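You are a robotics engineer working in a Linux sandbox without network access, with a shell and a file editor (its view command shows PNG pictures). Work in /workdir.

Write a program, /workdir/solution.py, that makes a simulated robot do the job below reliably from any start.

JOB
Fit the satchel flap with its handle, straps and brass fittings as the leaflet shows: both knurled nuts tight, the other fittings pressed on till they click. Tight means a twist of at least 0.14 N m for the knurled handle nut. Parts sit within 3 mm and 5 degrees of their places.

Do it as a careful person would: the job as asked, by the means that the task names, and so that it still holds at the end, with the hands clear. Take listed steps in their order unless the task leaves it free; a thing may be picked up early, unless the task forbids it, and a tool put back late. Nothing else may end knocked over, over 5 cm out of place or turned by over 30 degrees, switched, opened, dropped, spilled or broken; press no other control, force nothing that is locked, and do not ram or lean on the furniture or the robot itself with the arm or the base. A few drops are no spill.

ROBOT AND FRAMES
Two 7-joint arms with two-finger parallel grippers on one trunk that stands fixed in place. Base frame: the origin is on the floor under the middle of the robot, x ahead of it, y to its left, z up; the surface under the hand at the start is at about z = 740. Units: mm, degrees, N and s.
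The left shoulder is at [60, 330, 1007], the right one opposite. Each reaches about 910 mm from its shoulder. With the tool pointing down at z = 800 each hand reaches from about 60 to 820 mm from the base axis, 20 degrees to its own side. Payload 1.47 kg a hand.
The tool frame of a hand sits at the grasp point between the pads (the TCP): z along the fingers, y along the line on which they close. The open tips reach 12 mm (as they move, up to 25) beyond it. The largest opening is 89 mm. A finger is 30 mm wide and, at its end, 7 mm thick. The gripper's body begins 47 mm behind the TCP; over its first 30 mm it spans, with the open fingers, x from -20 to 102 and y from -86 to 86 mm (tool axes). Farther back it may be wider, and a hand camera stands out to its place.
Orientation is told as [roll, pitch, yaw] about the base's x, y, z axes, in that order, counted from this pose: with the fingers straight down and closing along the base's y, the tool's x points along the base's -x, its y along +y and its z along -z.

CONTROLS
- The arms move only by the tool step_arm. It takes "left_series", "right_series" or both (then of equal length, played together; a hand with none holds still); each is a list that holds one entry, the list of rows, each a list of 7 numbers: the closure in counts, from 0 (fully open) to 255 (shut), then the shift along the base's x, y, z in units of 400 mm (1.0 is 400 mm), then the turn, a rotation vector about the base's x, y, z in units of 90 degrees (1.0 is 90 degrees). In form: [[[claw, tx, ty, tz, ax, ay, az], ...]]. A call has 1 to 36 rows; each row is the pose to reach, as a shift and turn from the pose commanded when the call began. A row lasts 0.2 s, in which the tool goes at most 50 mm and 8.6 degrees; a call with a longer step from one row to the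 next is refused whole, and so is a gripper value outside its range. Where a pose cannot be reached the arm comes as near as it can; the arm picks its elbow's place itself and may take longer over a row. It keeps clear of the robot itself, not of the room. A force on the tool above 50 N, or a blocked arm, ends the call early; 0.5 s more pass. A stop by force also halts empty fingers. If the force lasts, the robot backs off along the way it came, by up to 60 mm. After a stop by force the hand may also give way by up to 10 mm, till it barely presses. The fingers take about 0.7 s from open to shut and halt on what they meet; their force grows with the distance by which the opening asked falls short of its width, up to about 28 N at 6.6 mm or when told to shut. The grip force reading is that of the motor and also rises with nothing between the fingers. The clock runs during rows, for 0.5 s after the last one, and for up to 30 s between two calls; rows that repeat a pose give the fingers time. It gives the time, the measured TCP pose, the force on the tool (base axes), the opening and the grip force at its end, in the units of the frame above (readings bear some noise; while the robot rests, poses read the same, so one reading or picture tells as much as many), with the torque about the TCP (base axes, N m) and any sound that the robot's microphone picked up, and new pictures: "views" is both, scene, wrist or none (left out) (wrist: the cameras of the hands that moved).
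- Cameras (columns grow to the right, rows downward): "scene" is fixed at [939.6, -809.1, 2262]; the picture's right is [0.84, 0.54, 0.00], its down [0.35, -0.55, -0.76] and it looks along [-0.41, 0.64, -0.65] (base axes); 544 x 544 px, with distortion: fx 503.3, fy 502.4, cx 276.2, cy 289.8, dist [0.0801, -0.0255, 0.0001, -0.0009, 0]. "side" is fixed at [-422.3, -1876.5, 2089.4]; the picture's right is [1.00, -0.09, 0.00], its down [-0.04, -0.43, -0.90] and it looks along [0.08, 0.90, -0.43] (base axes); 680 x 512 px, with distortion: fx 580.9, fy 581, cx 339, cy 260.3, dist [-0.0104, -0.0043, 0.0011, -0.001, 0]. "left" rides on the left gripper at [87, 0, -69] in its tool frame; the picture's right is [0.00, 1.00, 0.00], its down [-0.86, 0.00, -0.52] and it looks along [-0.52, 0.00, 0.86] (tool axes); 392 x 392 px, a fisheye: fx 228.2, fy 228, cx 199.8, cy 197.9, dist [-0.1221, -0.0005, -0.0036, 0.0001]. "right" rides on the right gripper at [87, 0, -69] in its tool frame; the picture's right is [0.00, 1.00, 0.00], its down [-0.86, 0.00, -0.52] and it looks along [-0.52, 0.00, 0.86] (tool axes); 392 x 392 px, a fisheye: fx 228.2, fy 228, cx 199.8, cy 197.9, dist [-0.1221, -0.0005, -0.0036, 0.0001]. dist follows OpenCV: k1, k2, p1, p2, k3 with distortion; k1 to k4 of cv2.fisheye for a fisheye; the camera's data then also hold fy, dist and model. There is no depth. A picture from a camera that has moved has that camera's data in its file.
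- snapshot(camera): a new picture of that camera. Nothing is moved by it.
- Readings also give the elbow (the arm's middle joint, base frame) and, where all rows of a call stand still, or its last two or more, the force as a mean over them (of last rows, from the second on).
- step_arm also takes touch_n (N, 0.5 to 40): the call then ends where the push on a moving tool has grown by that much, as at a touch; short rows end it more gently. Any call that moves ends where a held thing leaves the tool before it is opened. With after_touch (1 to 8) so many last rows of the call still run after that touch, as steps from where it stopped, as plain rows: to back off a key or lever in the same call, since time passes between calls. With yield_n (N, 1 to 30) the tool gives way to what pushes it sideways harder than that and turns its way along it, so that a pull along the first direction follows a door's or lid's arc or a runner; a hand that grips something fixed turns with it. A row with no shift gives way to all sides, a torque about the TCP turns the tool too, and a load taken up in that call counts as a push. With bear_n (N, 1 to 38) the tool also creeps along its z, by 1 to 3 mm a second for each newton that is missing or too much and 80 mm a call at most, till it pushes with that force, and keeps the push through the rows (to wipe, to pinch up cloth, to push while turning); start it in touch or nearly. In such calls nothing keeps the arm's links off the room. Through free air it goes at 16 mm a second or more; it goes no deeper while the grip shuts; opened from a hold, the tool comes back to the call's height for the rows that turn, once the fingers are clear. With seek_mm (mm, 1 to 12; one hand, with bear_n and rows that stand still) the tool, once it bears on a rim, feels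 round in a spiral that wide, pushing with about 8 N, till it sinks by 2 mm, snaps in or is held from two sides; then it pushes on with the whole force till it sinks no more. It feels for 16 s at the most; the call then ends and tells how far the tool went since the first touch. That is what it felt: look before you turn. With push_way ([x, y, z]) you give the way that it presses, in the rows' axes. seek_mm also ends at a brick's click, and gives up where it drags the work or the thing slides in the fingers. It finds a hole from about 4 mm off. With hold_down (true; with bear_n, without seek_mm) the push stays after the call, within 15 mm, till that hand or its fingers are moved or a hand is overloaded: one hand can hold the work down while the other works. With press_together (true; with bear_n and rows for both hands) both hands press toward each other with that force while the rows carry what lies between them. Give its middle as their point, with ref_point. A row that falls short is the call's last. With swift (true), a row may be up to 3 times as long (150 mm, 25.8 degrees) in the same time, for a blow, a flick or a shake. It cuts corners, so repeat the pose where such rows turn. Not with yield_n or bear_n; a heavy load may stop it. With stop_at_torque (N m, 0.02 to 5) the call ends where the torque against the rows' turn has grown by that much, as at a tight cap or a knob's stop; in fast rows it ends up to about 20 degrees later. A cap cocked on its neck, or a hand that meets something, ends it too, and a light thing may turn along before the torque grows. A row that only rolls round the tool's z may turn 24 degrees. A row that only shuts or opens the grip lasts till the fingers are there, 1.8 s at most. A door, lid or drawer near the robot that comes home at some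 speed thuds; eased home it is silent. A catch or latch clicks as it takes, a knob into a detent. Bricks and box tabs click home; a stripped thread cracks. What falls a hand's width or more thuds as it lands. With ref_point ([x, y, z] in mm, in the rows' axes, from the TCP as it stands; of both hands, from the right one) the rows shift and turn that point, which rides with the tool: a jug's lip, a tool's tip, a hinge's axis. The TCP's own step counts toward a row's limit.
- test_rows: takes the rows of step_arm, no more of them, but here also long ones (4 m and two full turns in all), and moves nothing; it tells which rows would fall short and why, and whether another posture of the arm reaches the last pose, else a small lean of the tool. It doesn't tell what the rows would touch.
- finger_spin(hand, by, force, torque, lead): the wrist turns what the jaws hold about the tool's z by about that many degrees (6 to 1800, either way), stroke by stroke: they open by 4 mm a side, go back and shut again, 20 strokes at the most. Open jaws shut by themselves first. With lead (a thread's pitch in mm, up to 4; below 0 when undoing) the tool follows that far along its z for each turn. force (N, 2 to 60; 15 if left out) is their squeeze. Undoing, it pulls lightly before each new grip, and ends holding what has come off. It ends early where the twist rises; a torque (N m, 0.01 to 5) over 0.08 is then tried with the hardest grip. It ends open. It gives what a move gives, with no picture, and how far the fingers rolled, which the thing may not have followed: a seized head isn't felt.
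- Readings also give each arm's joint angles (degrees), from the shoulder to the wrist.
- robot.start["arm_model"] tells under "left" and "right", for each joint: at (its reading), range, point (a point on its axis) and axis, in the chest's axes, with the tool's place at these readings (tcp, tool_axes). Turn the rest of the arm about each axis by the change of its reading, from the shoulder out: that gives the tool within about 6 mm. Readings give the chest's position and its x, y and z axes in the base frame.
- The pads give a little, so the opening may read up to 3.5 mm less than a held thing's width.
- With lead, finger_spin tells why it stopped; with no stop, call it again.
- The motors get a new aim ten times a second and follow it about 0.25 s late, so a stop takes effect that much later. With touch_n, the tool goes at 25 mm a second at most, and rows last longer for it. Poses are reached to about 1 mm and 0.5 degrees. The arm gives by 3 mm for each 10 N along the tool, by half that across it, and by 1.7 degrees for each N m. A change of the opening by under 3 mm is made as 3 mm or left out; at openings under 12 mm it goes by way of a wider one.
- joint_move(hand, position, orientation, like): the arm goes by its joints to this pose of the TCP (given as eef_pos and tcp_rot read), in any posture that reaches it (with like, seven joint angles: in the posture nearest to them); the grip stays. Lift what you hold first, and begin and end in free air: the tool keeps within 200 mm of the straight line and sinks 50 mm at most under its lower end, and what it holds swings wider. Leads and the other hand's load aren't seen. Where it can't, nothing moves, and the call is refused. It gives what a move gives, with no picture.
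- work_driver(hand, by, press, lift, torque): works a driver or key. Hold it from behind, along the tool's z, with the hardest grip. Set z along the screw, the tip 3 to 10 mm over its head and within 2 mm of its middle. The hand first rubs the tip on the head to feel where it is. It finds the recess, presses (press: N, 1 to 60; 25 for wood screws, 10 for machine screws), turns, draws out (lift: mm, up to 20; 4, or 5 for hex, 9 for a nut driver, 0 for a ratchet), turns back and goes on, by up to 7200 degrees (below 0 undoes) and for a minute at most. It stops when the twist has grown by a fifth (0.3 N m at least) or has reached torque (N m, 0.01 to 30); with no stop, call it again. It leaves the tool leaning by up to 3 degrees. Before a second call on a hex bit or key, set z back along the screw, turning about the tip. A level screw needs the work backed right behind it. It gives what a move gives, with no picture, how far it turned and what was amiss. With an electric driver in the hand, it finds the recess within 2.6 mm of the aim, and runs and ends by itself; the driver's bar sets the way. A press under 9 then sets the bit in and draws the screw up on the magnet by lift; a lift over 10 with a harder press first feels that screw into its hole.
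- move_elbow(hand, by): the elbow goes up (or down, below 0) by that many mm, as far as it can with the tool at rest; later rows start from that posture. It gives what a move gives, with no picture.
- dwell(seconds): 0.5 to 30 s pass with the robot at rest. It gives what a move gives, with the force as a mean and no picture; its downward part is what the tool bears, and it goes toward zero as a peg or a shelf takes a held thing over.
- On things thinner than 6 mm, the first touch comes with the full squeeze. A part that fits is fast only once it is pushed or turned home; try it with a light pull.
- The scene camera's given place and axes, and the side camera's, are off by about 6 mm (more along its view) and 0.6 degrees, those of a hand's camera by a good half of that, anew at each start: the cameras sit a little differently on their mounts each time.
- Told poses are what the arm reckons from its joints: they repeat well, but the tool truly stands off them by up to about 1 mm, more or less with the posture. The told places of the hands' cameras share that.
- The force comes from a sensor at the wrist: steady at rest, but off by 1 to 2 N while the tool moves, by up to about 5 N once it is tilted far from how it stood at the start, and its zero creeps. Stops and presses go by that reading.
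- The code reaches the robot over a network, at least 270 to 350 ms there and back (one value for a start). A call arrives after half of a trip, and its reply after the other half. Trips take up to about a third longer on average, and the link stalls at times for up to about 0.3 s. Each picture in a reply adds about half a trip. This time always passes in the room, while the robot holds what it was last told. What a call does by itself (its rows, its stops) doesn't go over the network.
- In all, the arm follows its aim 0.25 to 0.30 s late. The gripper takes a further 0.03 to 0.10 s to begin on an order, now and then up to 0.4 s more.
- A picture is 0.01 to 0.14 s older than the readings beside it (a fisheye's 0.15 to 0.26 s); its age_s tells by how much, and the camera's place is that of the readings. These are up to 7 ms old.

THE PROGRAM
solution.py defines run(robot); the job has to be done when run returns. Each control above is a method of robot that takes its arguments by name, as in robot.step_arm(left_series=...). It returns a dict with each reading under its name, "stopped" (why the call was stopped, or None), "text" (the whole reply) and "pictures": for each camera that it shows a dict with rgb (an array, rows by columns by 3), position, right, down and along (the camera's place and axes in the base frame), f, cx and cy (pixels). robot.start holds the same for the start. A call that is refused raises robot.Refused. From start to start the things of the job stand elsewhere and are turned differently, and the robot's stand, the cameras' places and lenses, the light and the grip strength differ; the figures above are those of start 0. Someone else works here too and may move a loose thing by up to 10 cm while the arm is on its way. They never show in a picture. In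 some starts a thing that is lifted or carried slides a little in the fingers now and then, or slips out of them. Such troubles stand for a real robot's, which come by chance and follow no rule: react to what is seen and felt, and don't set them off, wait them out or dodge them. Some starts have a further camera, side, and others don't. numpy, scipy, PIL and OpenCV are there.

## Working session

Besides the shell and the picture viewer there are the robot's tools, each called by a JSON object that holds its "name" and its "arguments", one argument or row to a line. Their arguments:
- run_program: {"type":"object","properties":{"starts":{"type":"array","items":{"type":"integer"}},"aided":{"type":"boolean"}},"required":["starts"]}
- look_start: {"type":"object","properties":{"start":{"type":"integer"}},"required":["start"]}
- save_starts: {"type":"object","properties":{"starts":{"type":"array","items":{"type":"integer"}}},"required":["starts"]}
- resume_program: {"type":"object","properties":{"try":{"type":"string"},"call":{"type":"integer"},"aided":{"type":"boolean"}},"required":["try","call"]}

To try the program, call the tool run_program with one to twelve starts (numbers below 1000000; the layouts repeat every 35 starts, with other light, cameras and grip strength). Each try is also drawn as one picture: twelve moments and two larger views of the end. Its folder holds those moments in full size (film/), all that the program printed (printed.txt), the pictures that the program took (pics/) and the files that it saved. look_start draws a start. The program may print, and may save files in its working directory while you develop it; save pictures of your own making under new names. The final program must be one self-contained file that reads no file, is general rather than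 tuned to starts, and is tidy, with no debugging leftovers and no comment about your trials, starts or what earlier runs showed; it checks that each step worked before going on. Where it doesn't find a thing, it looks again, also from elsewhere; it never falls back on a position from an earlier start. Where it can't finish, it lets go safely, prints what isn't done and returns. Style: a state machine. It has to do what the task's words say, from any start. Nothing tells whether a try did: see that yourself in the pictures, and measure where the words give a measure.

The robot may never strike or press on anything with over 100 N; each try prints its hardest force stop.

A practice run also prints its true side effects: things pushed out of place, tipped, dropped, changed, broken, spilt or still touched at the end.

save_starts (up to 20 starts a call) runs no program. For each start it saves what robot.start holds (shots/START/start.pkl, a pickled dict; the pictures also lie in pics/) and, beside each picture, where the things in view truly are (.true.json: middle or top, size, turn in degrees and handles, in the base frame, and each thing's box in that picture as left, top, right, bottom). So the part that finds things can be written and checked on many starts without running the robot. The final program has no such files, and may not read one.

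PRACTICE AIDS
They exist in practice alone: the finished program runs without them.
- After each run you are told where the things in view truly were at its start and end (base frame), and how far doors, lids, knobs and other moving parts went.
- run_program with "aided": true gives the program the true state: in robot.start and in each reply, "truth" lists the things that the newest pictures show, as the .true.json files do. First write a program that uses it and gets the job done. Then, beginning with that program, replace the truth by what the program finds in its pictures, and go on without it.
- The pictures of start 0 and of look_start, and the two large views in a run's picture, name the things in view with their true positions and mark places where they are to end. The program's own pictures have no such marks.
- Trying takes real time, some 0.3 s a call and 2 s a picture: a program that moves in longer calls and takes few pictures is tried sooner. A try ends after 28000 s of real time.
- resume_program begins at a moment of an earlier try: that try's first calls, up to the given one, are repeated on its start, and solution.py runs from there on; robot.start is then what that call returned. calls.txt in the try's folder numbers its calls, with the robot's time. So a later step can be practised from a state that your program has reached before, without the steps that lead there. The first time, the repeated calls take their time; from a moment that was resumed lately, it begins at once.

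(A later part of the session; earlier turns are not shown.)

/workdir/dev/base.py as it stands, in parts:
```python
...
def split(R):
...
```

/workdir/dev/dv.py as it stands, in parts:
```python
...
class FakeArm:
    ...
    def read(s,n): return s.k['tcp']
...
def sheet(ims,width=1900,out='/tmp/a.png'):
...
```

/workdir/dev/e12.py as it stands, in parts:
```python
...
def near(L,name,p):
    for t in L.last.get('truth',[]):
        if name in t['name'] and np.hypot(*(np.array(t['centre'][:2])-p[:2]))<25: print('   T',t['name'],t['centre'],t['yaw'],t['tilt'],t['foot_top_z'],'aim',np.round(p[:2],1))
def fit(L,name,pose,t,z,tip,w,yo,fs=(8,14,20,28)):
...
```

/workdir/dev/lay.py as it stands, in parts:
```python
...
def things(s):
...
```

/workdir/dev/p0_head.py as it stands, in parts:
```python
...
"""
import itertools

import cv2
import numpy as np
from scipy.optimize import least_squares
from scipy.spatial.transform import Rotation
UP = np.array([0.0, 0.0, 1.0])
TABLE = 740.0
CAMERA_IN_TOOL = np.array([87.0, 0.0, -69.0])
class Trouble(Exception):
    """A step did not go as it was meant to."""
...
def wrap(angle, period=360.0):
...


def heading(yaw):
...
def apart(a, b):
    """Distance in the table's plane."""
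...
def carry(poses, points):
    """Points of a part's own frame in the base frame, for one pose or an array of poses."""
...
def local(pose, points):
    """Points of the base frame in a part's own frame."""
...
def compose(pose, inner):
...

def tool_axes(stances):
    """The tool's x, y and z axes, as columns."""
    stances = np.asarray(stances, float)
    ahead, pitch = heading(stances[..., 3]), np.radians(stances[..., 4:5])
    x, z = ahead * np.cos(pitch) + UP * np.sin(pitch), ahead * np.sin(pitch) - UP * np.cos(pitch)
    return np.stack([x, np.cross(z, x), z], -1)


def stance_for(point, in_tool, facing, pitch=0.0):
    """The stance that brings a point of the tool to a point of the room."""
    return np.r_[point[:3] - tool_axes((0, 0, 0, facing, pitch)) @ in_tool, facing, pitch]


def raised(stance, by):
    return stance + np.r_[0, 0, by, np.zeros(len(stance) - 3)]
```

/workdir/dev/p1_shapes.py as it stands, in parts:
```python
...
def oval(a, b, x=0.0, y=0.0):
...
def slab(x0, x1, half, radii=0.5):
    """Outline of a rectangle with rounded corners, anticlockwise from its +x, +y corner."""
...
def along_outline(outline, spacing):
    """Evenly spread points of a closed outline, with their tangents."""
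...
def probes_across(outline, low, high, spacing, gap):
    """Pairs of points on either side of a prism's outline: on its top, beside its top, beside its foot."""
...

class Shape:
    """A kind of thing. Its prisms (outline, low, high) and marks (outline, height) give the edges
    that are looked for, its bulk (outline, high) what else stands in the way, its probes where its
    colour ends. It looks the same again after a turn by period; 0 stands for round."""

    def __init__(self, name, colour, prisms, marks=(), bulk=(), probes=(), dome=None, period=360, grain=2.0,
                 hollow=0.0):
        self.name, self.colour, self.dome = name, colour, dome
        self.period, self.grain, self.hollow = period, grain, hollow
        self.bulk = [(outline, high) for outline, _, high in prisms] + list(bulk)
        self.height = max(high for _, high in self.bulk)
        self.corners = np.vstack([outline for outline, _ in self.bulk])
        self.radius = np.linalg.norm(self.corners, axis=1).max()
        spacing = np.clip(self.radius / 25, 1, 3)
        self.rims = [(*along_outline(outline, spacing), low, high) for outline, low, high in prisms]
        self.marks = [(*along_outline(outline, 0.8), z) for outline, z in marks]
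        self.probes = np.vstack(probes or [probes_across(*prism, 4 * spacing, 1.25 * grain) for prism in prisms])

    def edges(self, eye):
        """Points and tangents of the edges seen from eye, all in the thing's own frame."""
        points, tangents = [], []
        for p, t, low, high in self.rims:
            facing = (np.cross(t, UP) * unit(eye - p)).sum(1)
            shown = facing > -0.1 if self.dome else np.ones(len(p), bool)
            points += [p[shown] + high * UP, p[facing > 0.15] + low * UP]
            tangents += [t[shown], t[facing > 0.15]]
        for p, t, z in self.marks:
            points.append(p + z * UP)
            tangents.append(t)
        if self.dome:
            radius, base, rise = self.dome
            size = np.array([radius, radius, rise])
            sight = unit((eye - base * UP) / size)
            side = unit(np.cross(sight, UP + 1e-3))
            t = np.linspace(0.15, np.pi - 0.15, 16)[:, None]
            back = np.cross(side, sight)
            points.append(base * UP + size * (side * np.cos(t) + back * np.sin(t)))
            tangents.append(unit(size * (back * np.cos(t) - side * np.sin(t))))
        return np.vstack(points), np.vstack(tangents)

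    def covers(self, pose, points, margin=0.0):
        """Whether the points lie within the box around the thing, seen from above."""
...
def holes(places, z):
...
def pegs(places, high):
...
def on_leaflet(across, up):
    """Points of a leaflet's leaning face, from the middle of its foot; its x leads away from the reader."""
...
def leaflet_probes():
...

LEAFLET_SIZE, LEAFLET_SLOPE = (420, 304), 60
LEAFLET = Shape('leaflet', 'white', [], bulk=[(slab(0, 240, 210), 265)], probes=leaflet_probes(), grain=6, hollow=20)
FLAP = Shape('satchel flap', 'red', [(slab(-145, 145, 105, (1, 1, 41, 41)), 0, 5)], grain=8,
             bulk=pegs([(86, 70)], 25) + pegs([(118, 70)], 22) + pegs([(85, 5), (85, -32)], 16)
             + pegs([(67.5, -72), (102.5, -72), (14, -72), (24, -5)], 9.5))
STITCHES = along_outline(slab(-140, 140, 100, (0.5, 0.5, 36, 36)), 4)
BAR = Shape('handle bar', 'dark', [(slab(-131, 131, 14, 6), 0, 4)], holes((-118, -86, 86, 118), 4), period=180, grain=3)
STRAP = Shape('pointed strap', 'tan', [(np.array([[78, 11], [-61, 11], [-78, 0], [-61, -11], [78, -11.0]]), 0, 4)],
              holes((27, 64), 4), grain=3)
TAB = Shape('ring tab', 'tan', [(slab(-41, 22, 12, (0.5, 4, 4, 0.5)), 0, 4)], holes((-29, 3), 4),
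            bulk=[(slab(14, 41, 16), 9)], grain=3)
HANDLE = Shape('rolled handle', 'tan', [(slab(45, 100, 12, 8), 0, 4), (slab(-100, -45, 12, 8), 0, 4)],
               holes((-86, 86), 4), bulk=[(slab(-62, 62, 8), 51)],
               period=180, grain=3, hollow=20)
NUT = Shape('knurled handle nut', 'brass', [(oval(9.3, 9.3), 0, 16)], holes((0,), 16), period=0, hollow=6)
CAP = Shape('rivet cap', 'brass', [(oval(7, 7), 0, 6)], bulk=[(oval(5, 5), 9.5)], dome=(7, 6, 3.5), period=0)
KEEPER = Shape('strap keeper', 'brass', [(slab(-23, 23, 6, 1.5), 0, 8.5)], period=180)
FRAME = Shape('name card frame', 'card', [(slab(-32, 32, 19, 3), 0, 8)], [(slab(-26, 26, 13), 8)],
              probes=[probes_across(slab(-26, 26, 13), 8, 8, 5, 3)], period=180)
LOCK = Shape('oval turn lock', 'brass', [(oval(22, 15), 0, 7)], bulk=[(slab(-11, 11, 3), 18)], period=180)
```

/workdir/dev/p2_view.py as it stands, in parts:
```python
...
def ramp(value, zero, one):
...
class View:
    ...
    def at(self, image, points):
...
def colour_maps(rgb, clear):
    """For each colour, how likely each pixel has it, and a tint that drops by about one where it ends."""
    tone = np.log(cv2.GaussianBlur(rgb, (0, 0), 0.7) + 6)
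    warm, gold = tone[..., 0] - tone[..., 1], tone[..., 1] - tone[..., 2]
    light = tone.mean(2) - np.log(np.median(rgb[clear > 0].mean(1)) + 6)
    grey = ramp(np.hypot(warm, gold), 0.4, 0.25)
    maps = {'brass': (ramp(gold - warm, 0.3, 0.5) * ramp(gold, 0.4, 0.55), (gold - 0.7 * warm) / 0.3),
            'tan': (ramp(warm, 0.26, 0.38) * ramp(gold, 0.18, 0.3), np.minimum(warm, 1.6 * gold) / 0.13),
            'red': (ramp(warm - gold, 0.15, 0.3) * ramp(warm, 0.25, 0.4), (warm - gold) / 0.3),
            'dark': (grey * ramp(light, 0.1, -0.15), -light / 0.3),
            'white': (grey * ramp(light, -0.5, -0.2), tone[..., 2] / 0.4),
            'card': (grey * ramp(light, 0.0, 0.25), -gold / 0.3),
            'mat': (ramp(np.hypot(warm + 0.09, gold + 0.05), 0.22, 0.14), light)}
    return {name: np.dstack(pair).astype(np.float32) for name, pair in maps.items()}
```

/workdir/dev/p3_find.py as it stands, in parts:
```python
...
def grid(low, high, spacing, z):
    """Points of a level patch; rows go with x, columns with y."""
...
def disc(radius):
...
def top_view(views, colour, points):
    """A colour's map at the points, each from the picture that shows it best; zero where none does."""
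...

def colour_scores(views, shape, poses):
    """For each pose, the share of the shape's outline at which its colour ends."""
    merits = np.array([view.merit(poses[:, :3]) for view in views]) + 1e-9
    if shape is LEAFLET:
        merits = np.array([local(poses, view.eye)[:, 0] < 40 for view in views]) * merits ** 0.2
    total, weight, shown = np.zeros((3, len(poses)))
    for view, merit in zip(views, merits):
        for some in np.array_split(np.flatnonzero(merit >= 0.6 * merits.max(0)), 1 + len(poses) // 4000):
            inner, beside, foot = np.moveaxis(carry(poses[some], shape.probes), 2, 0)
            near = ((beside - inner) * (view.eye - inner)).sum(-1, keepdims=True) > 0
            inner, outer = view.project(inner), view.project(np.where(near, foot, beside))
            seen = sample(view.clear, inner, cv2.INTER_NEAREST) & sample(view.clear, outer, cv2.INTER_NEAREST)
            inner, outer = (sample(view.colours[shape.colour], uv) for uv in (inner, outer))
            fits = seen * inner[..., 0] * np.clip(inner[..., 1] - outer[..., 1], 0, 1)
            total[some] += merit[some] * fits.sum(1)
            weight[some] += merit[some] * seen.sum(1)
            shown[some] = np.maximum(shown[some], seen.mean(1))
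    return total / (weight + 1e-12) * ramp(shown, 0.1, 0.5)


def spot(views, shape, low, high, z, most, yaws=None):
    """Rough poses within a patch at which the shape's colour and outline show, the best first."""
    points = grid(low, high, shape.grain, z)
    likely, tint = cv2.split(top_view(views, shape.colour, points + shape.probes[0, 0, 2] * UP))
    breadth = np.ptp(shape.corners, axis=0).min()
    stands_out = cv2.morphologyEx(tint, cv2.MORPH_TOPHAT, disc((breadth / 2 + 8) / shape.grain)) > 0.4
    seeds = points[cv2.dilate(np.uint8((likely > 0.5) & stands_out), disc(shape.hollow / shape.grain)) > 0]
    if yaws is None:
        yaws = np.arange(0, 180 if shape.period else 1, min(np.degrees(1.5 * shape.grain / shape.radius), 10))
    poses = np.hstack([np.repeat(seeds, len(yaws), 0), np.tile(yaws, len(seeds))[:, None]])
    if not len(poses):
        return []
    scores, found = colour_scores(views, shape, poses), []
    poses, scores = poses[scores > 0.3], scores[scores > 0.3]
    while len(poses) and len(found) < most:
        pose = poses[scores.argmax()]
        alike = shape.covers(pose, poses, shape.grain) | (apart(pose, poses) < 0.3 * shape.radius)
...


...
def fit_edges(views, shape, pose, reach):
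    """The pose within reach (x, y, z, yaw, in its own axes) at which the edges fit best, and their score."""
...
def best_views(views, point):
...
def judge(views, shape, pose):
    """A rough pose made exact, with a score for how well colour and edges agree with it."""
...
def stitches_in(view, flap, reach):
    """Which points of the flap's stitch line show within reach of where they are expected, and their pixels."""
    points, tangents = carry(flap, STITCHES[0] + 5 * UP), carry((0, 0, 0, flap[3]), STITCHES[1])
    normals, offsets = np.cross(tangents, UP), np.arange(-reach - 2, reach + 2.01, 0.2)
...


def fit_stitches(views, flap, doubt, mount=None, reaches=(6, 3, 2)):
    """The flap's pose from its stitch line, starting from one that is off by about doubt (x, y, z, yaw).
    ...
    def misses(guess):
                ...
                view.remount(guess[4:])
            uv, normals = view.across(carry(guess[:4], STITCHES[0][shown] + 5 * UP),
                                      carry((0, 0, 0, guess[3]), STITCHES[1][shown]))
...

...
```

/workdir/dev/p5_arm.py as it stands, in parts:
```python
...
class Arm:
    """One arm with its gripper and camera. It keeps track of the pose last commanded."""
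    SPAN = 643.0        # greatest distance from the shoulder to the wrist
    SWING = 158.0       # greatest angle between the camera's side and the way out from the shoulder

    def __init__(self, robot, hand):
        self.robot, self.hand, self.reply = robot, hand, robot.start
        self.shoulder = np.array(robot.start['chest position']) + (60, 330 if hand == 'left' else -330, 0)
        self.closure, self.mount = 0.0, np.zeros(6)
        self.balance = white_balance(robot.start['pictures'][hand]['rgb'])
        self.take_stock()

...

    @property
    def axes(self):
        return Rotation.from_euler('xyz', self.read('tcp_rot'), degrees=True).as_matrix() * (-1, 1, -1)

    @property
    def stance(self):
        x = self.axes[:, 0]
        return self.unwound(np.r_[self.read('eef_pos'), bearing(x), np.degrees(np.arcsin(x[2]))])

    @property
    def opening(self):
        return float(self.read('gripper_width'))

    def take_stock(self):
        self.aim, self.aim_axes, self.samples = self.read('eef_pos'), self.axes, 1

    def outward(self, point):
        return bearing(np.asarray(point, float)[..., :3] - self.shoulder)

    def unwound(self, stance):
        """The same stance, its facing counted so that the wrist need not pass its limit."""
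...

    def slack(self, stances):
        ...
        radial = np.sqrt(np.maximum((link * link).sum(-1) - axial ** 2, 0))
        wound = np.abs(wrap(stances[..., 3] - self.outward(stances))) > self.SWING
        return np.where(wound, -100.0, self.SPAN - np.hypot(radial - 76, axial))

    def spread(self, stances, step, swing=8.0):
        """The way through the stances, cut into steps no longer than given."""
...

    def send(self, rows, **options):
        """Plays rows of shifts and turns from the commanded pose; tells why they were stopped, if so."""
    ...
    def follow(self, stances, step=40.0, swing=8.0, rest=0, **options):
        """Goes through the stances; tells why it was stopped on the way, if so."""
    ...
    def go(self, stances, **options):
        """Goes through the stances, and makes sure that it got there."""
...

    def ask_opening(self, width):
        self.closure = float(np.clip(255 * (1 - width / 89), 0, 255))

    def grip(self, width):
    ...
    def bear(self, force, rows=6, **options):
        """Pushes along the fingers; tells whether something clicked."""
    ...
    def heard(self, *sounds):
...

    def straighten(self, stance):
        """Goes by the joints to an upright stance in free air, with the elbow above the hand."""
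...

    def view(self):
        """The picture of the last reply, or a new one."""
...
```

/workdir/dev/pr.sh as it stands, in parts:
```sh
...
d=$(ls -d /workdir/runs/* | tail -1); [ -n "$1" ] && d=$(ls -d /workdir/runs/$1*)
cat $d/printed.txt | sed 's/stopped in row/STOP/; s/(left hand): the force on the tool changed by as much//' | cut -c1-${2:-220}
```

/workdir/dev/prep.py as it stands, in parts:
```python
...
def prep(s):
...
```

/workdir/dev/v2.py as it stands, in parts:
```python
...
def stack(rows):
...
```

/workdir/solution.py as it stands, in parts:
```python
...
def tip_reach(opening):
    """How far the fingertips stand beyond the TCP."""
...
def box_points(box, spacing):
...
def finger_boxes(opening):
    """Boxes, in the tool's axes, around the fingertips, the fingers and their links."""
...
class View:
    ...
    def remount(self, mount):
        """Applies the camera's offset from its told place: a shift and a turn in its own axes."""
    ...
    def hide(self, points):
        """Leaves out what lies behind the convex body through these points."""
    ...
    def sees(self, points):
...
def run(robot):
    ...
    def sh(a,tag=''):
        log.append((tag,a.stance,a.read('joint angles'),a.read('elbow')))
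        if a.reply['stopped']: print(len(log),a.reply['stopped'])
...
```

```bash
cd /workdir; cat > /tmp/t.py <<'E'
exec(open('/workdir/dev/prep.py').read().split("if __name__")[0])
ims=[]
for s in (1,7,9,10,11):
    V,fp=prep(s); T=things(s); V=V[:9]
    st=[t for t in T if 'strap' in t['name'] and 'keeper' not in t['name']]; c=np.mean([t['centre'] for t in st],0)
    v=best_views(V,c)[0]; P=grid(c-110,c+110,.7,758.)
    tone=np.log(cv2.GaussianBlur(v.rgb,(0,0),.7)+6); t=v.at(tone,P); warm,gold=t[...,0]-t[...,1],t[...,1]-t[...,2]
    g=lambda a,l,h: cv2.applyColorMap(np.uint8(255*ramp(a,l,h)),cv2.COLORMAP_TURBO)[...,::-1]
    ims+=[np.uint8(np.clip(v.at(v.rgb,P)*1.3,0,255)),g(warm,0,.6),g(gold,0,.8),g(warm-.6*gold,-.1,.3),g(v.at(v.colours['tan'],P)[...,1],0,4.5),g(v.at(v.colours['tan'],P)[...,0],0,1)]
    print(s,[colour_scores(V,STRAP,np.array([[*t['centre'][:2],754,t['yaw']+90]])) for t in st])
sheet(ims,1910)
E
python3 /tmp/t.py
```

```text
1 [array([0.23]), array([0.25])]
7 [array([0.23]), array([0.24])]
9 [array([0.17]), array([0.17])]
10 [array([0.27]), array([0.25])]
11 [array([0.21]), array([0.21])]
```

View /tmp/a.png

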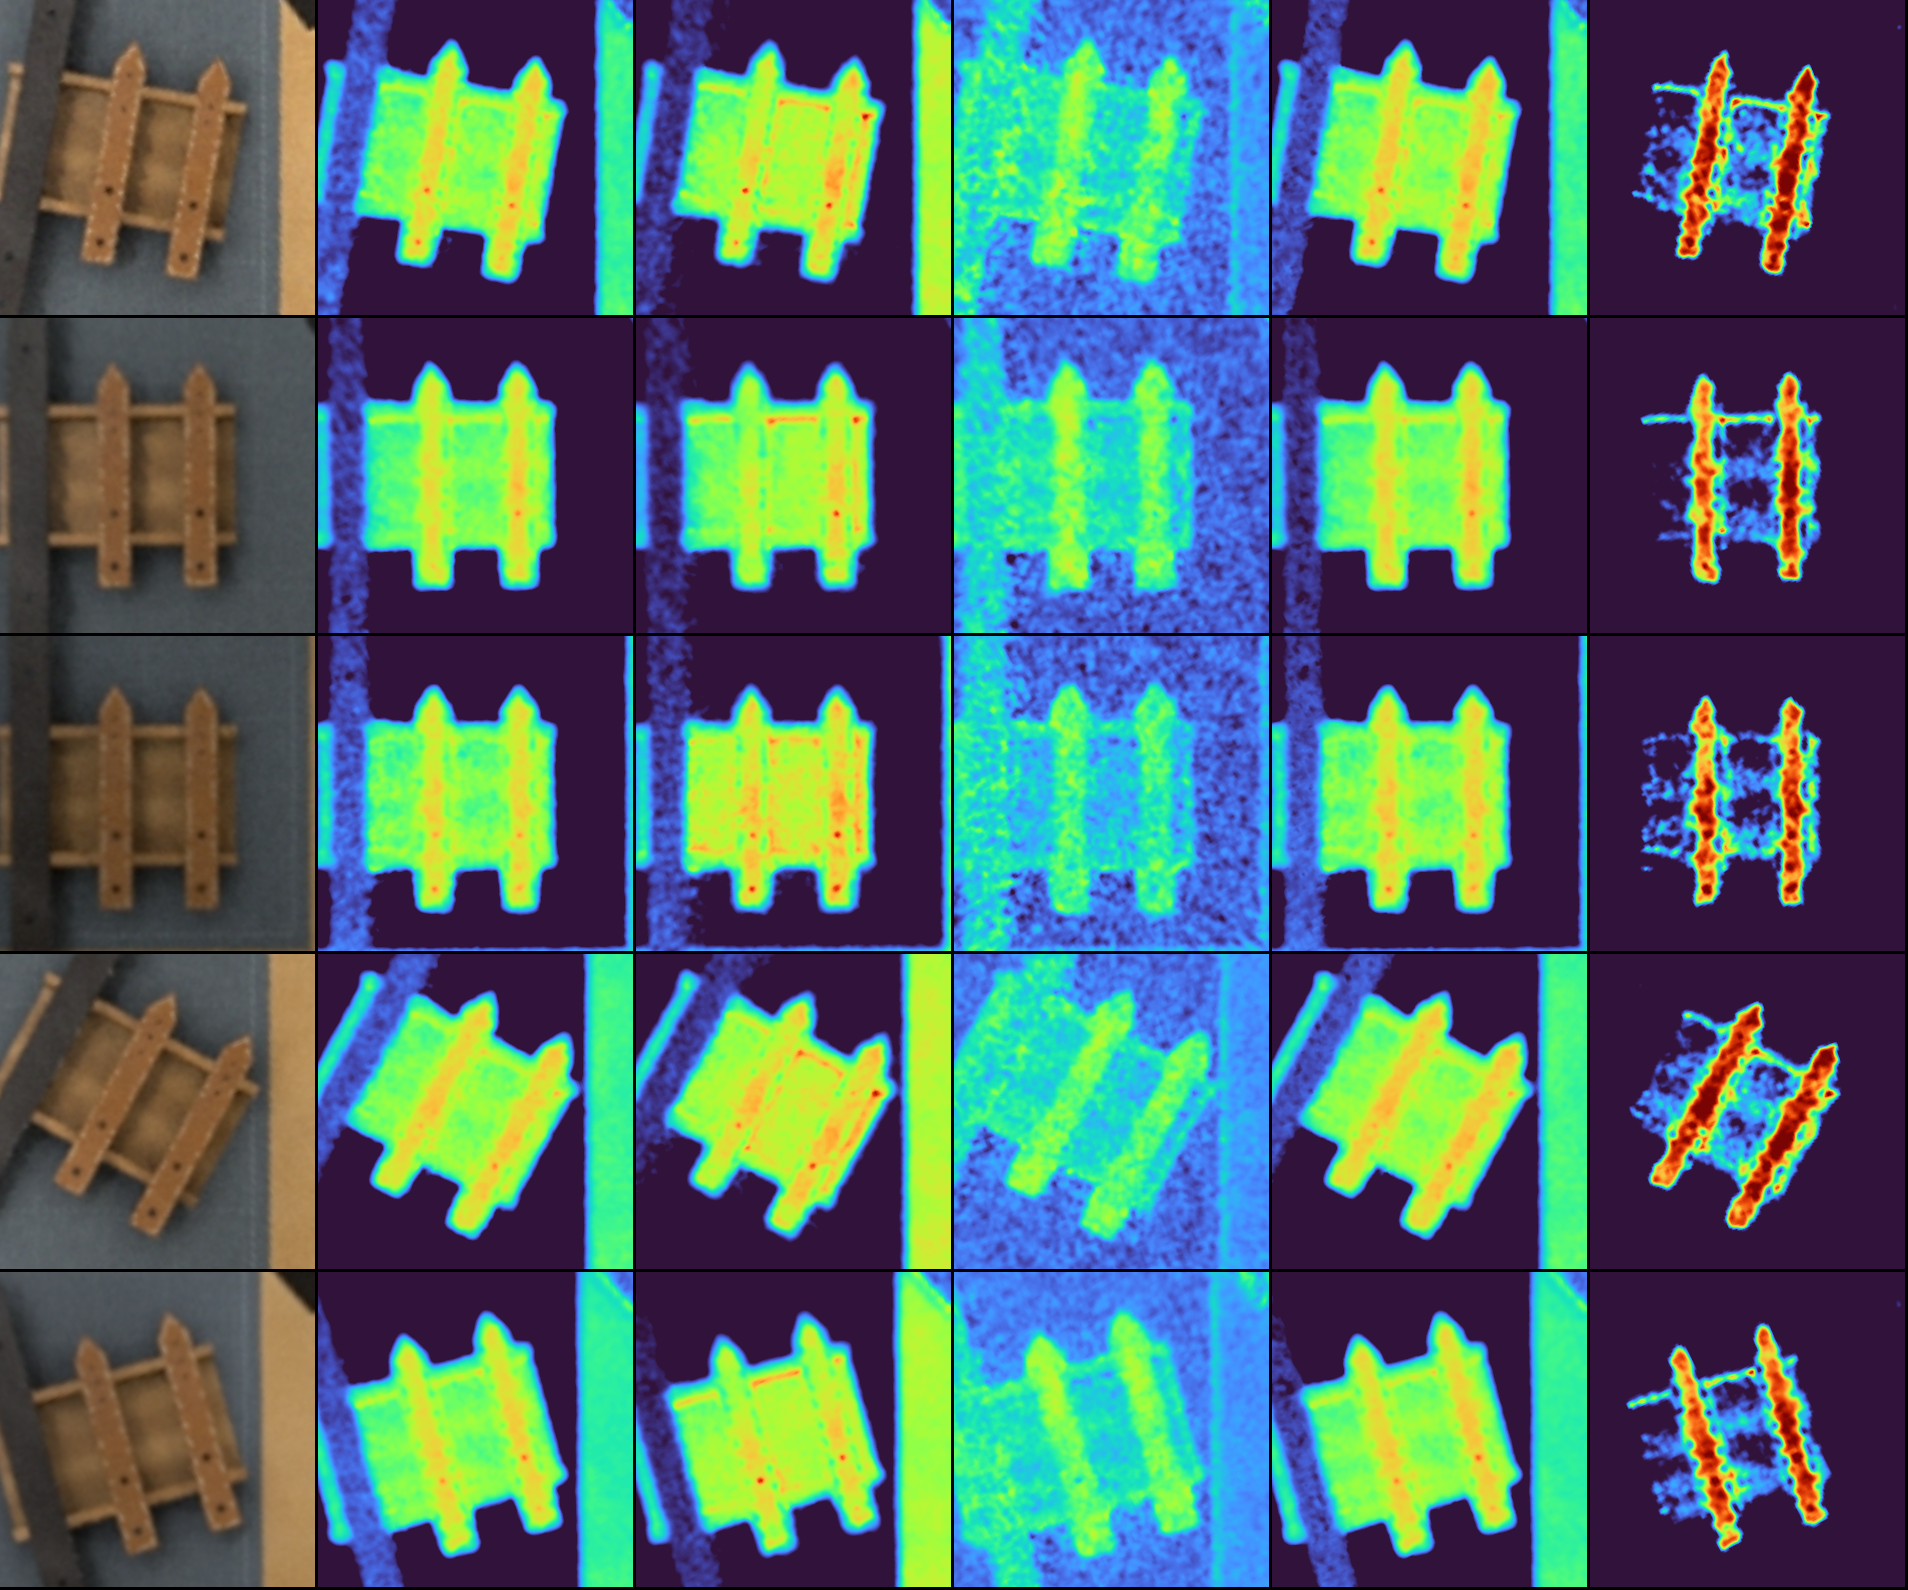

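```bash
cd /workdir; python3 - <<'E'
p='dev/p2_view.py'; s=open(p).read()
s=s.replace("""    maps = {'brass'""","""    tan = cv2.GaussianBlur(np.minimum(warm - 0.6 * gold, 0.3 * gold), (0, 0), 0.8)
    maps = {'brass'""")
s=s.replace("""            'tan': (ramp(warm, 0.26, 0.38) * ramp(gold, 0.18, 0.3), np.minimum(warm, 1.6 * gold) / 0.13),
""","""            'tan': (ramp(tan, 0.02, 0.06) * ramp(warm, 0.18, 0.28), tan / 0.05),
            'wood': (ramp(warm, 0.06, 0.12) * ramp(gold, 0.2, 0.3) * ramp(gold - warm, 0.45, 0.35), light),
""")
open(p,'w').write(s)
p='dev/p1_shapes.py'; s=open(p).read()
s=s.replace("4 * spacing, 1.25 * grain)","4 * spacing, 1.5 * grain - 0.5)")
open(p,'w').write(s)
p='dev/p3_find.py'; s=open(p).read()
s=s.replace("def spot(views, shape, low, high, z, most, yaws=None):","def spot(views, shape, low, high, z, most, allowed=None, yaws=None):")
s=s.replace("""    if yaws is None:""","""    if allowed:
        seeds = seeds[allowed(seeds)]
    if yaws is None:""")
open(p,'w').write(s)
E
cat > /tmp/t.py <<'E'
exec(open('/workdir/dev/prep.py').read().split("if __name__")[0])
ims=[]
for s in (1,7,9,10,11):
    V,fp=prep(s); T=things(s); t=time.time(); V=V[:9]
    P=grid(fp[:2]+(-400,-720),fp[:2]+(400,520),4,740.)
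    wood=np.uint8(top_view(V,'wood',P)[...,0]>.5); mat=top_view(V,'mat',P)[...,0]>.5
    n,lab,st,_=cv2.connectedComponentsWithStats(wood); k=1+st[1:,4].argmax()
    top=cv2.fillConvexPoly(np.zeros_like(wood),cv2.convexHull(cv2.findNonZero(np.uint8(lab==k))),1)
    other=cv2.morphologyEx(np.uint8(~mat&(wood==0)),cv2.MORPH_OPEN,disc(1))
    ims.append(cv2.resize(np.dstack([wood*120+other*135,top*100,mat*np.uint8(150)])[::-1,::-1],None,fx=2,fy=2))
    def allowed(p):
        i=np.clip(((p[:,:2]-P[0,0,:2])/4).round().astype(int),0,np.array(top.shape)-1); return top[i[:,0],i[:,1]]>0
    for sh,z,most in ((BAR,754,3),(STRAP,754,6),(TAB,754,8),(HANDLE,740,3)):
        t=time.time(); C=spot(V,sh,fp[:2]+(-340,-620),fp[:2]+(340,480),z,most,allowed); t1=time.time(); J=sorted([judge(V,sh,c) for c in C],key=lambda j:-j[0])
        def tag(p):
            d=[(apart(p,t['centre']),t['name'].split()[-1]) for t in T]; d=min(d); return f'{d[1]}{d[0]:.0f}/{p[3]:.0f}' if d[0]<(12 if sh is not CAP else 30) else f'({p[0]:.0f},{p[1]:.0f})'
        print(f'  {sh.name[-6:]} {t1-t:.1f} {time.time()-t1:.1f}',' '.join(f'{tag(p)}:{a:.2f}|{colour_scores(best_views(V,p),sh,p[None])[0]:.2f}' for a,p in J))
sheet(ims)
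E
python3 /tmp/t.py
```

```text
  le bar 8.1 0.3 bar1/170:0.36|0.62 (607,683):0.19|0.46 (758,-319):0.19|0.47
   strap 1.5 0.6 strap1/350:0.49|0.76 strap4/350:0.44|0.73 handle9/266:0.24|0.58 (461,257):0.19|0.46 tab12/13:0.17|0.29 (590,652):0.16|0.39
  ng tab 0.9 0.5 tab2/8:0.44|0.78 tab2/6:0.44|0.81 (704,571):0.39|0.71 (714,630):0.35|0.57 (462,264):0.31|0.70 (470,374):0.31|0.71 (619,647):0.27|0.65 (622,586):0.25|0.58
  handle 9.8 0.1 handle2/86:0.42|0.90 (850,329):0.23|0.38 (838,186):0.19|0.26
  le bar 6.2 0.3 bar1/0:0.26|0.50 (771,-207):0.12|0.23 (464,485):0.12|0.32
   strap 1.8 0.6 strap0/0:0.43|0.76 strap0/0:0.42|0.81 (442,282):0.24|0.61 (449,200):0.18|0.49 (806,106):0.13|0.29
  ng tab 1.0 0.6 tab1/363:0.38|0.77 tab1/2:0.36|0.73 (603,590):0.34|0.60 (604,530):0.33|0.64 (445,317):0.28|0.68 (448,207):0.27|0.66 (502,529):0.23|0.69 (520,590):0.23|0.64
  handle 10.0 0.1 handle1/92:0.40|0.90 (560,590):0.13|0.31 (570,527):0.13|0.34
  le bar 7.9 0.2 (184,241):0.30|0.44 bar2/0:0.28|0.61 (577,524):0.17|0.50
   strap 1.7 0.5 strap3/0:0.42|0.76 strap2/0:0.39|0.67 (225,253):0.24|0.60 (638,159):0.19|0.28 (246,327):0.19|0.45 (449,-74):0.15|0.32
  ng tab 1.0 0.5 tab1/22:0.39|0.76 tab2/22:0.36|0.70 (641,176):0.33|0.52 (539,510):0.31|0.57 (246,323):0.27|0.71 (217,217):0.27|0.67 (443,509):0.23|0.60 (457,570):0.21|0.56
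  handle 10.7 0.1 handle2/74:0.35|0.84 (655,81):0.27|0.43 (640,222):0.18|0.31
  le bar 8.2 0.3 bar1/151:0.34|0.63 (610,631):0.17|0.50 (708,-371):0.16|0.49
   strap 2.0 0.6 strap2/331:0.40|0.76 strap4/332:0.34|0.72 (439,259):0.22|0.60 (443,327):0.18|0.44 (663,-43):0.16|0.33 tab1/195:0.15|0.33
  ng tab 1.1 0.7 tab2/14:0.46|0.88 tab3/16:0.43|0.84 (640,514):0.36|0.70 (669,567):0.36|0.63 (567,554):0.27|0.66 (442,221):0.26|0.59 strap1/151:0.26|0.58 (596,606):0.25|0.71
  handle 11.5 0.2 handle1/87:0.42|0.89 (804,95):0.25|0.40 (654,575):0.13|0.29
  le bar 8.9 0.3 bar1/15:0.33|0.65 (419,399):0.27|0.49 (713,732):0.19|0.48
   strap 1.9 0.6 strap2/15:0.42|0.79 strap2/15:0.42|0.81 (551,399):0.27|0.65 (907,317):0.21|0.27 (546,470):0.18|0.44 (639,83):0.14|0.29
  ng tab 1.0 0.7 tab2/325:0.40|0.81 tab1/326:0.38|0.75 (759,656):0.35|0.69 (552,365):0.30|0.76 (716,707):0.26|0.55 (546,485):0.26|0.63 (679,634):0.23|0.64 (649,689):0.21|0.65
  handle 10.9 0.1 handle0/94:0.39|0.89 (916,192):0.22|0.35 (904,343):0.20|0.35
```

View /tmp/a.png

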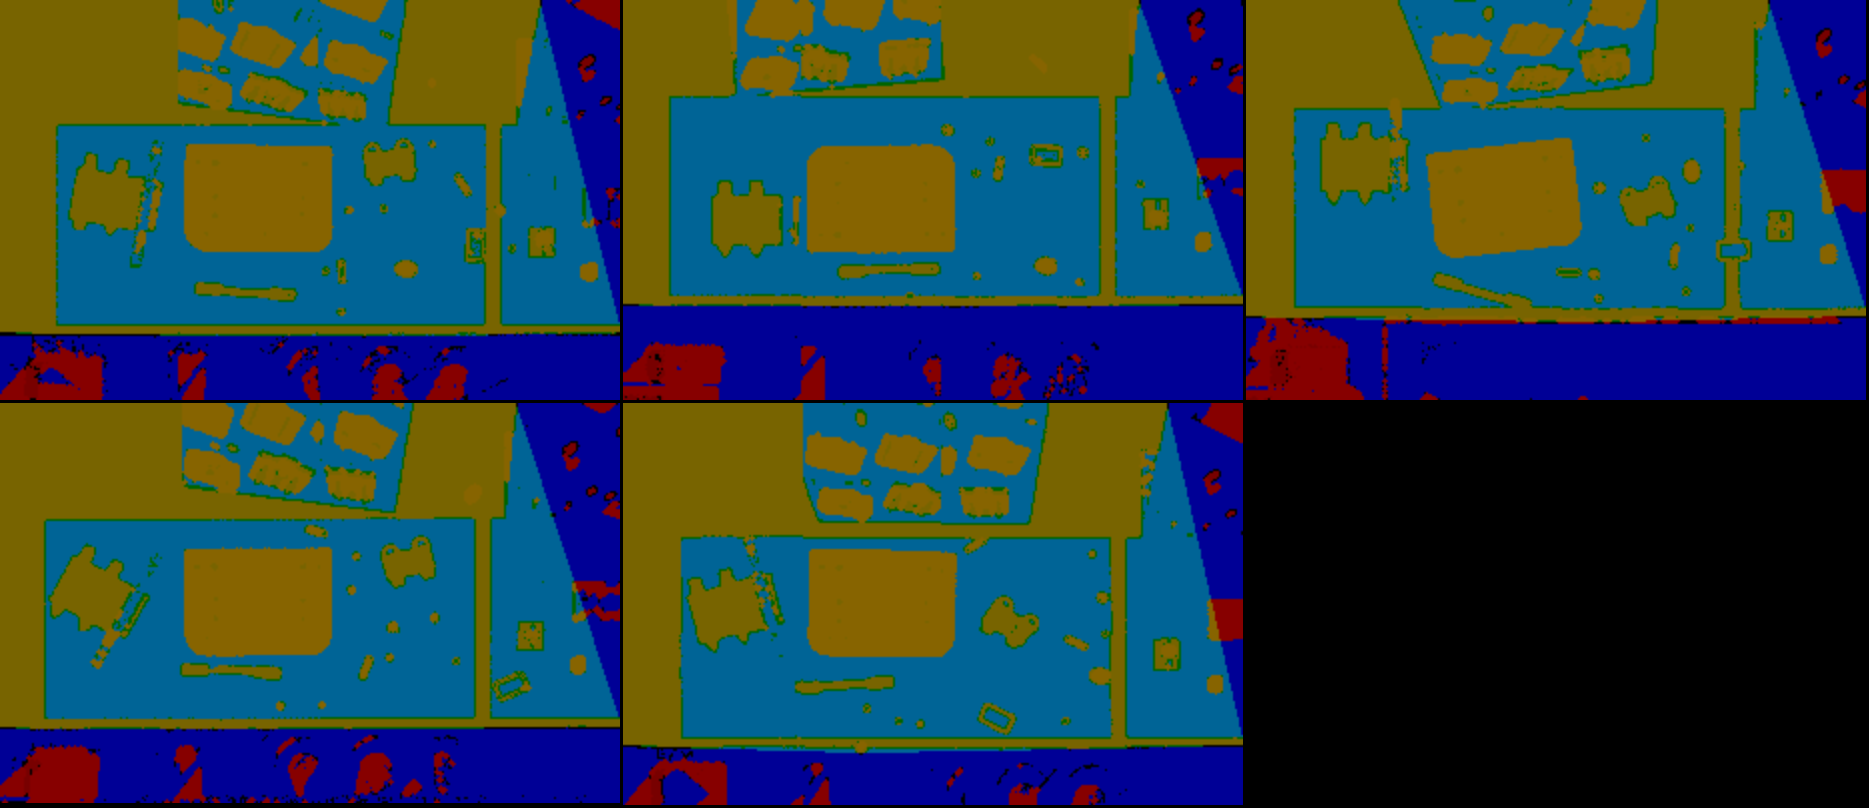

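```bash
cd /workdir; python3 - <<'E'
p='dev/p3_find.py'; s=open(p).read()
s=s.replace("def colour_scores(views, shape, poses):","def colour_scores(views, shape, poses, stride=1):")
s=s.replace("carry(poses[some], shape.probes), 2, 0)","carry(poses[some], shape.probes[::stride]), 2, 0)")
s=s.replace("""    if not len(poses):
        return []
""","""    if not len(poses):
        return []
    if len(poses) > 6000:
        poses = poses[np.argsort(-colour_scores(views, shape, poses, 1 + len(shape.probes) // 12))[:6000]]
""")
s=s.replace("STITCHES[0] + 5 * UP","STITCHES[0] + STITCH_HEIGHT * UP").replace("STITCHES[0][shown] + 5 * UP","STITCHES[0][shown] + STITCH_HEIGHT * UP")
open(p,'w').write(s)

p='dev/p1_shapes.py'; s=open(p).read()
a=s.index("class Shape:"); b=s.index("    def edges(self, eye):")
s=s[:a]+'''class Shape:
    """A kind of thing. Its prisms (outline, low, high) and marks (outline, height) give the edges
    that are looked for, its bulk (outline, high) what else stands in the way, its probes where its
    colour ends, and sure the score from which a match counts. It looks the same again after a turn
    by period; 0 stands for round. The fingertips take it at the pose grip, where it is width wide."""

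    def __init__(self, name, colour, prisms, marks=(), bulk=(), probes=(), dome=None, period=360, grain=2.0,
                 hollow=0.0, sure=0.3, grip=(0, 0, 0, 0), width=0.0):
        self.name, self.colour, self.dome, self.sure = name, colour, dome, sure
        self.period, self.grain, self.hollow = period, grain, hollow
        self.grip, self.width = np.array(grip, float), width
        self.sides = np.arange(0, 360, 180 if period else 15.0)
        self.bulk = [(outline, high) for outline, _, high in prisms] + list(bulk)
        self.height = max(high for _, high in self.bulk)
        self.corners = np.vstack([outline for outline, _ in self.bulk])
        self.radius = np.linalg.norm(self.corners, axis=1).max()
        spacing = np.clip(self.radius / 25, 1, 3)
        self.rims = [(*along_outline(outline, spacing), low, high) for outline, low, high in prisms]
        self.marks = [(*along_outline(outline, 0.8), z) for outline, z in marks]
        self.probes = np.vstack(probes or [probes_across(*prism, 4 * spacing, 1.5 * grain - 0.5) for prism in prisms])

'''+s[b:]
a=s.index("LEAFLET_SIZE, LEAFLET_SLOPE =")
s=s[:a]+'''LEAFLET_SIZE, LEAFLET_SLOPE = (420, 304), 60
LEAFLET = Shape('leaflet', 'white', [], bulk=[(slab(0, 240, 210), 265)], probes=leaflet_probes(), grain=6, hollow=20)
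RACK = Shape('rack', 'wood', [(slab(-50, 50, 34), 0, 14)])
FLAP = Shape('satchel flap', 'red', [(slab(-145, 145, 105, (1, 1, 41, 41)), 0, 5)],
             bulk=pegs([(86, 70)], 25) + pegs([(118, 70)], 22) + pegs([(85, 5), (85, -32)], 16)
             + pegs([(67.5, -72), (102.5, -72), (14, -72), (24, -5)], 9.5),
             grain=8, sure=0.2, grip=(0, -5, 5.8, 90), width=52)
STITCHES, STITCH_HEIGHT = along_outline(slab(-140, 140, 100, (0.5, 0.5, 36, 36)), 4), 5.8
BAR = Shape('handle bar', 'dark', [(slab(-131, 131, 14, 6), 0, 4)], holes((-118, -86, 86, 118), 4),
            period=180, grain=3, sure=0.21, grip=(0, 0, 0.5, 0), width=28)
STRAP = Shape('pointed strap', 'tan', [(np.array([[78, 11], [-61, 11], [-78, 0], [-61, -11], [78, -11.0]]), 0, 4)],
              holes((27, 64), 4), grain=3, sure=0.28, grip=(12, 0, 0.5, 0), width=22)
TAB = Shape('ring tab', 'tan', [(slab(-41, 22, 12, (0.5, 4, 4, 0.5)), 0, 4)], holes((-29, 3), 4),
            bulk=[(slab(14, 41, 16), 9)], grain=3, sure=0.28, grip=(-13, 0, 0.5, 0), width=24)
HANDLE = Shape('rolled handle', 'tan', [(slab(45, 100, 12, 8), 0, 4), (slab(-100, -45, 12, 8), 0, 4)],
               holes((-86, 86), 4), bulk=[(slab(-58, 58, 7), 22), (slab(-50, 50, 7), 38), (slab(-38, 38, 7), 51)],
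               period=180, grain=3, hollow=45, sure=0.28, grip=(0, 0, 34, 0), width=14)
NUT = Shape('knurled handle nut', 'brass', [(oval(9.3, 9.3), 0, 16)], holes((0,), 16),
            period=0, hollow=6, sure=0.36, grip=(0, 0, 4, 0), width=18.6)
CAP = Shape('rivet cap', 'brass', [(oval(7, 7), 0, 6)], bulk=[(oval(5, 5), 9.5)], dome=(7, 6, 3.5),
            period=0, sure=0.3, grip=(0, 0, 1.5, 0), width=14)
KEEPER = Shape('strap keeper', 'brass', [(slab(-23, 23, 6, 1.5), 0, 8.5)],
               period=180, sure=0.31, grip=(0, 0, 4.6, 0), width=12)
FRAME = Shape('name card frame', 'card', [(slab(-32, 32, 19, 3), 0, 8)], [(slab(-26, 26, 13), 8)],
              probes=[probes_across(slab(-26, 26, 13), 8, 8, 5, 3)], period=180, sure=0.35, grip=(0, 0, 2, 0), width=38)
LOCK = Shape('oval turn lock', 'brass', [(oval(22, 15), 0, 7)], bulk=[(slab(-11, 11, 3), 18)],
             period=180, sure=0.34, grip=(0, 0, 2, 0), width=30)

LARGEST_FIRST = (BAR, HANDLE, STRAP, TAB, FRAME, LOCK, KEEPER, NUT, CAP)
LEATHER, RACKED = (BAR, TAB, HANDLE, STRAP), (BAR, TAB, STRAP)

# The leaflet's steps: a part, its pose on the flap, and the height of the posts that take it.
Place = namedtuple('Place', 'shape pose posts')
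PLACES = ([Place(BAR, (0, 70, 5, 0), 22), Place(TAB, (115, 70, 9, 0), 22), Place(TAB, (-115, 70, 9, 180), 22),
           Place(HANDLE, (0, 70, 13, 0), 25)]
          + [Place(NUT, (x, 70, 17, 0), 25) for x in (86, -86)]
          + [Place(STRAP, (x, -59, 5, 90), 16) for x in (85, -85)]
          + [Place(CAP, (x, 70, 13, 0), 22) for x in (118, -118)]
          + [Place(CAP, (x, y, 9, 0), 16) for x in (85, -85) for y in (5, -32)]
          + [Place(KEEPER, (x, -72, 5, 0), 9.5) for x in (85, -85)]
          + [Place(FRAME, (0, -5, 5, 0), 9.5), Place(LOCK, (0, -72, 5, 0), 9.5)])
'''
open(p,'w').write(s)

p='dev/p0_head.py'; s=open(p).read()
s=s.replace("import itertools\n","import enum\nimport functools\nimport itertools\nfrom collections import namedtuple\n").replace("from scipy.optimize","from scipy.ndimage import maximum_filter1d\nfrom scipy.optimize")
s=s.replace('''def tool_axes(''','''def relative(pose, outer):
    return np.append(local(pose[:4], outer[:3]), outer[3] - pose[3])


def tool_axes(''')
s=s.replace('''    """The stance that brings a point of the tool to a point of the room."""
    return np.r_[point[:3] - tool_axes((0, 0, 0, facing, pitch)) @ in_tool, facing, pitch]
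''','''    """The stances that bring a point of the tool to points of the room."""
    stances = np.stack(np.broadcast_arrays(*np.moveaxis(point, -1, 0)[:3], facing, pitch), -1).astype(float)
    stances[..., :3] -= tool_axes(stances) @ in_tool
    return stances
''')
s=s.replace("return stance + np.r_[0, 0, by, np.zeros(len(stance) - 3)]","return stance + by * (np.arange(np.shape(stance)[-1]) == 2)")
open(p,'w').write(s)

p='dev/p5_arm.py'; s=open(p).read()
s=s.replace("SWING = 158.0 ","SWING = 164.0 ")
s=s.replace('''    def spread(self''','''    def within_reach(self, stances, spare=1.0):
        """The stances, drawn toward the shoulder as far as it takes to reach them."""
        stances = np.array(stances, float)
        for _ in range(4):
            stances[..., :3] -= heading(self.outward(stances)) * np.maximum(spare - self.slack(stances), 0)[..., None]
        return stances

    def spread(self''')
s=s.replace('''        wound = np.abs(wrap(stances[..., 3] - self.outward(stances))) > self.SWING
        return np.where(wound, -100.0, self.SPAN - np.hypot(radial - 76, axial))
''','''        return self.SPAN - np.hypot(radial - 76, axial)

    def winding(self, stances):
        return np.abs(wrap(stances[..., 3] - self.outward(stances)))
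''')
s=s.replace('''    def ask_opening(''','''    def roll(self, angle, per_row, **options):
        """Turns about the fingers, anticlockwise seen from above; tells why it was stopped, if so."""
        angles = np.linspace(0, angle, int(np.ceil(abs(angle) / per_row)) + 1)[1:, None]
        return self.send(np.hstack([np.zeros((len(angles), 3)), -angles * self.aim_axes[:, 2]]), **options)

    def ask_opening(''')
a=s.index("    def straighten("); b=s.index("    def view(self)")
s=s[:a]+'''    @property
    def leaning(self):
        """Whether the elbow has wandered from its posture, which leans it away from the robot's flank."""
        swivel = self.read('joint angles')[2] * -self.side + 0.17 * (self.stance[3] - self.outward(self.stance))
        return not -38 < swivel < 4

    def straighten(self, stance):
        """Goes by the joints to an upright stance in free air, with the elbow above the hand."""
        way = float(self.outward(stance))
        self.reply = self.robot.joint_move(
            hand=self.hand, position=[float(v) for v in stance[:3]], orientation=[0, 0, float(wrap(stance[3] + 180))],
            like=[self.side * (way - 12), 4, self.side * 12, 102, 0, 74, -self.side * float(wrap(stance[3] - way))])
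        self.take_stock()
        if self.reply['stopped']:
            raise Trouble(self.reply['stopped'])

'''+s[b:]
s=s.replace('''        self.shoulder = np.array(robot.start['chest position']) + (60, 330 if hand == 'left' else -330, 0)
''','''        self.side = -1 if hand == 'left' else 1
        self.shoulder = np.array(robot.start['chest position']) + (60, -330 * self.side, 0)
''')
open(p,'w').write(s)
E
cat > dev/p6_bench.py <<'E'


# ---------------------------------------------------------------- the bench

class Thing:
    """A loose part, with the pose in which it was last seen or left."""

    def __init__(self, shape, pose, score=1.0):
        self.shape, self.pose, self.score = shape, np.array(pose, float), score


@functools.cache
def tool_points(opening):
    """Points all over the hand, its camera and the wrist, in the tool's axes."""
    knuckles = 42 + opening / 2
    bulky = [((-20, 20), (-knuckles, knuckles), (-77, -47)), ((-30, 30), (-62, 62), (-150, -60)),
             ((30, 104), (-18, 18), (-90, -50)), ((-50, -30), (-25, 25), (-105, -62))]
    points = [box_points(box, 4 if box[2][0] > -20 else 9) for box in finger_boxes(opening)]
    points += [box_points(box, 14) for box in bulky] + [box_points(((-45, 45), (-45, 45), (-290, -150)), 30)]
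    return np.vstack(points)


def underside(shape):
    return box_points((*zip(shape.corners.min(0), shape.corners.max(0)), (0, 0)), 4)


class Bench:
    """What stands on the bench, and where."""
    CELL = 2.0
    CLUTTER = 45.0      # height allowed for what is seen but not known
    FLOOR = 20.0        # height allowed everywhere for low things that may have been moved

    def __init__(self, flap):
        self.flap, self.leaflets, self.racks, self.loose, self.fitted = flap, [], [], [], []
        self.low, self.high = flap[:2] - (400, 720), flap[:2] + (420, 520)
        self.points = grid(self.low, self.high, self.CELL, TABLE)
        self.slopes = self.clutter = self.inside = self.mat = np.zeros(self.points.shape[:2], np.float32)

    def at(self, chart, points):
        cells = np.rint((points[..., :2] - self.low) / self.CELL).astype(int)
        return chart[np.clip(cells[..., 0], 0, chart.shape[0] - 1), np.clip(cells[..., 1], 0, chart.shape[1] - 1)]

    def pose_of(self, place):
        return compose(np.r_[self.flap[:2], TABLE, self.flap[3]], np.array(place.pose, float))

    def standing(self, without=None):
        """Shapes and poses of all the known things but the leaflets."""
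        return ([(FLAP, np.r_[self.flap[:2], TABLE, self.flap[3]])] + [(RACK, pose) for pose in self.racks]
                + [(place.shape, self.pose_of(place)) for place in self.fitted]
                + [(thing.shape, thing.pose) for thing in self.loose if thing is not without])

    def heights(self, margin, without=None):
        """A chart of heights above the table, everything widened by margin."""
        chart = self.clutter * self.CLUTTER
        tops = [(pose[2] + high - TABLE, carry(pose, np.pad(outline, ((0, 0), (0, 1)))))
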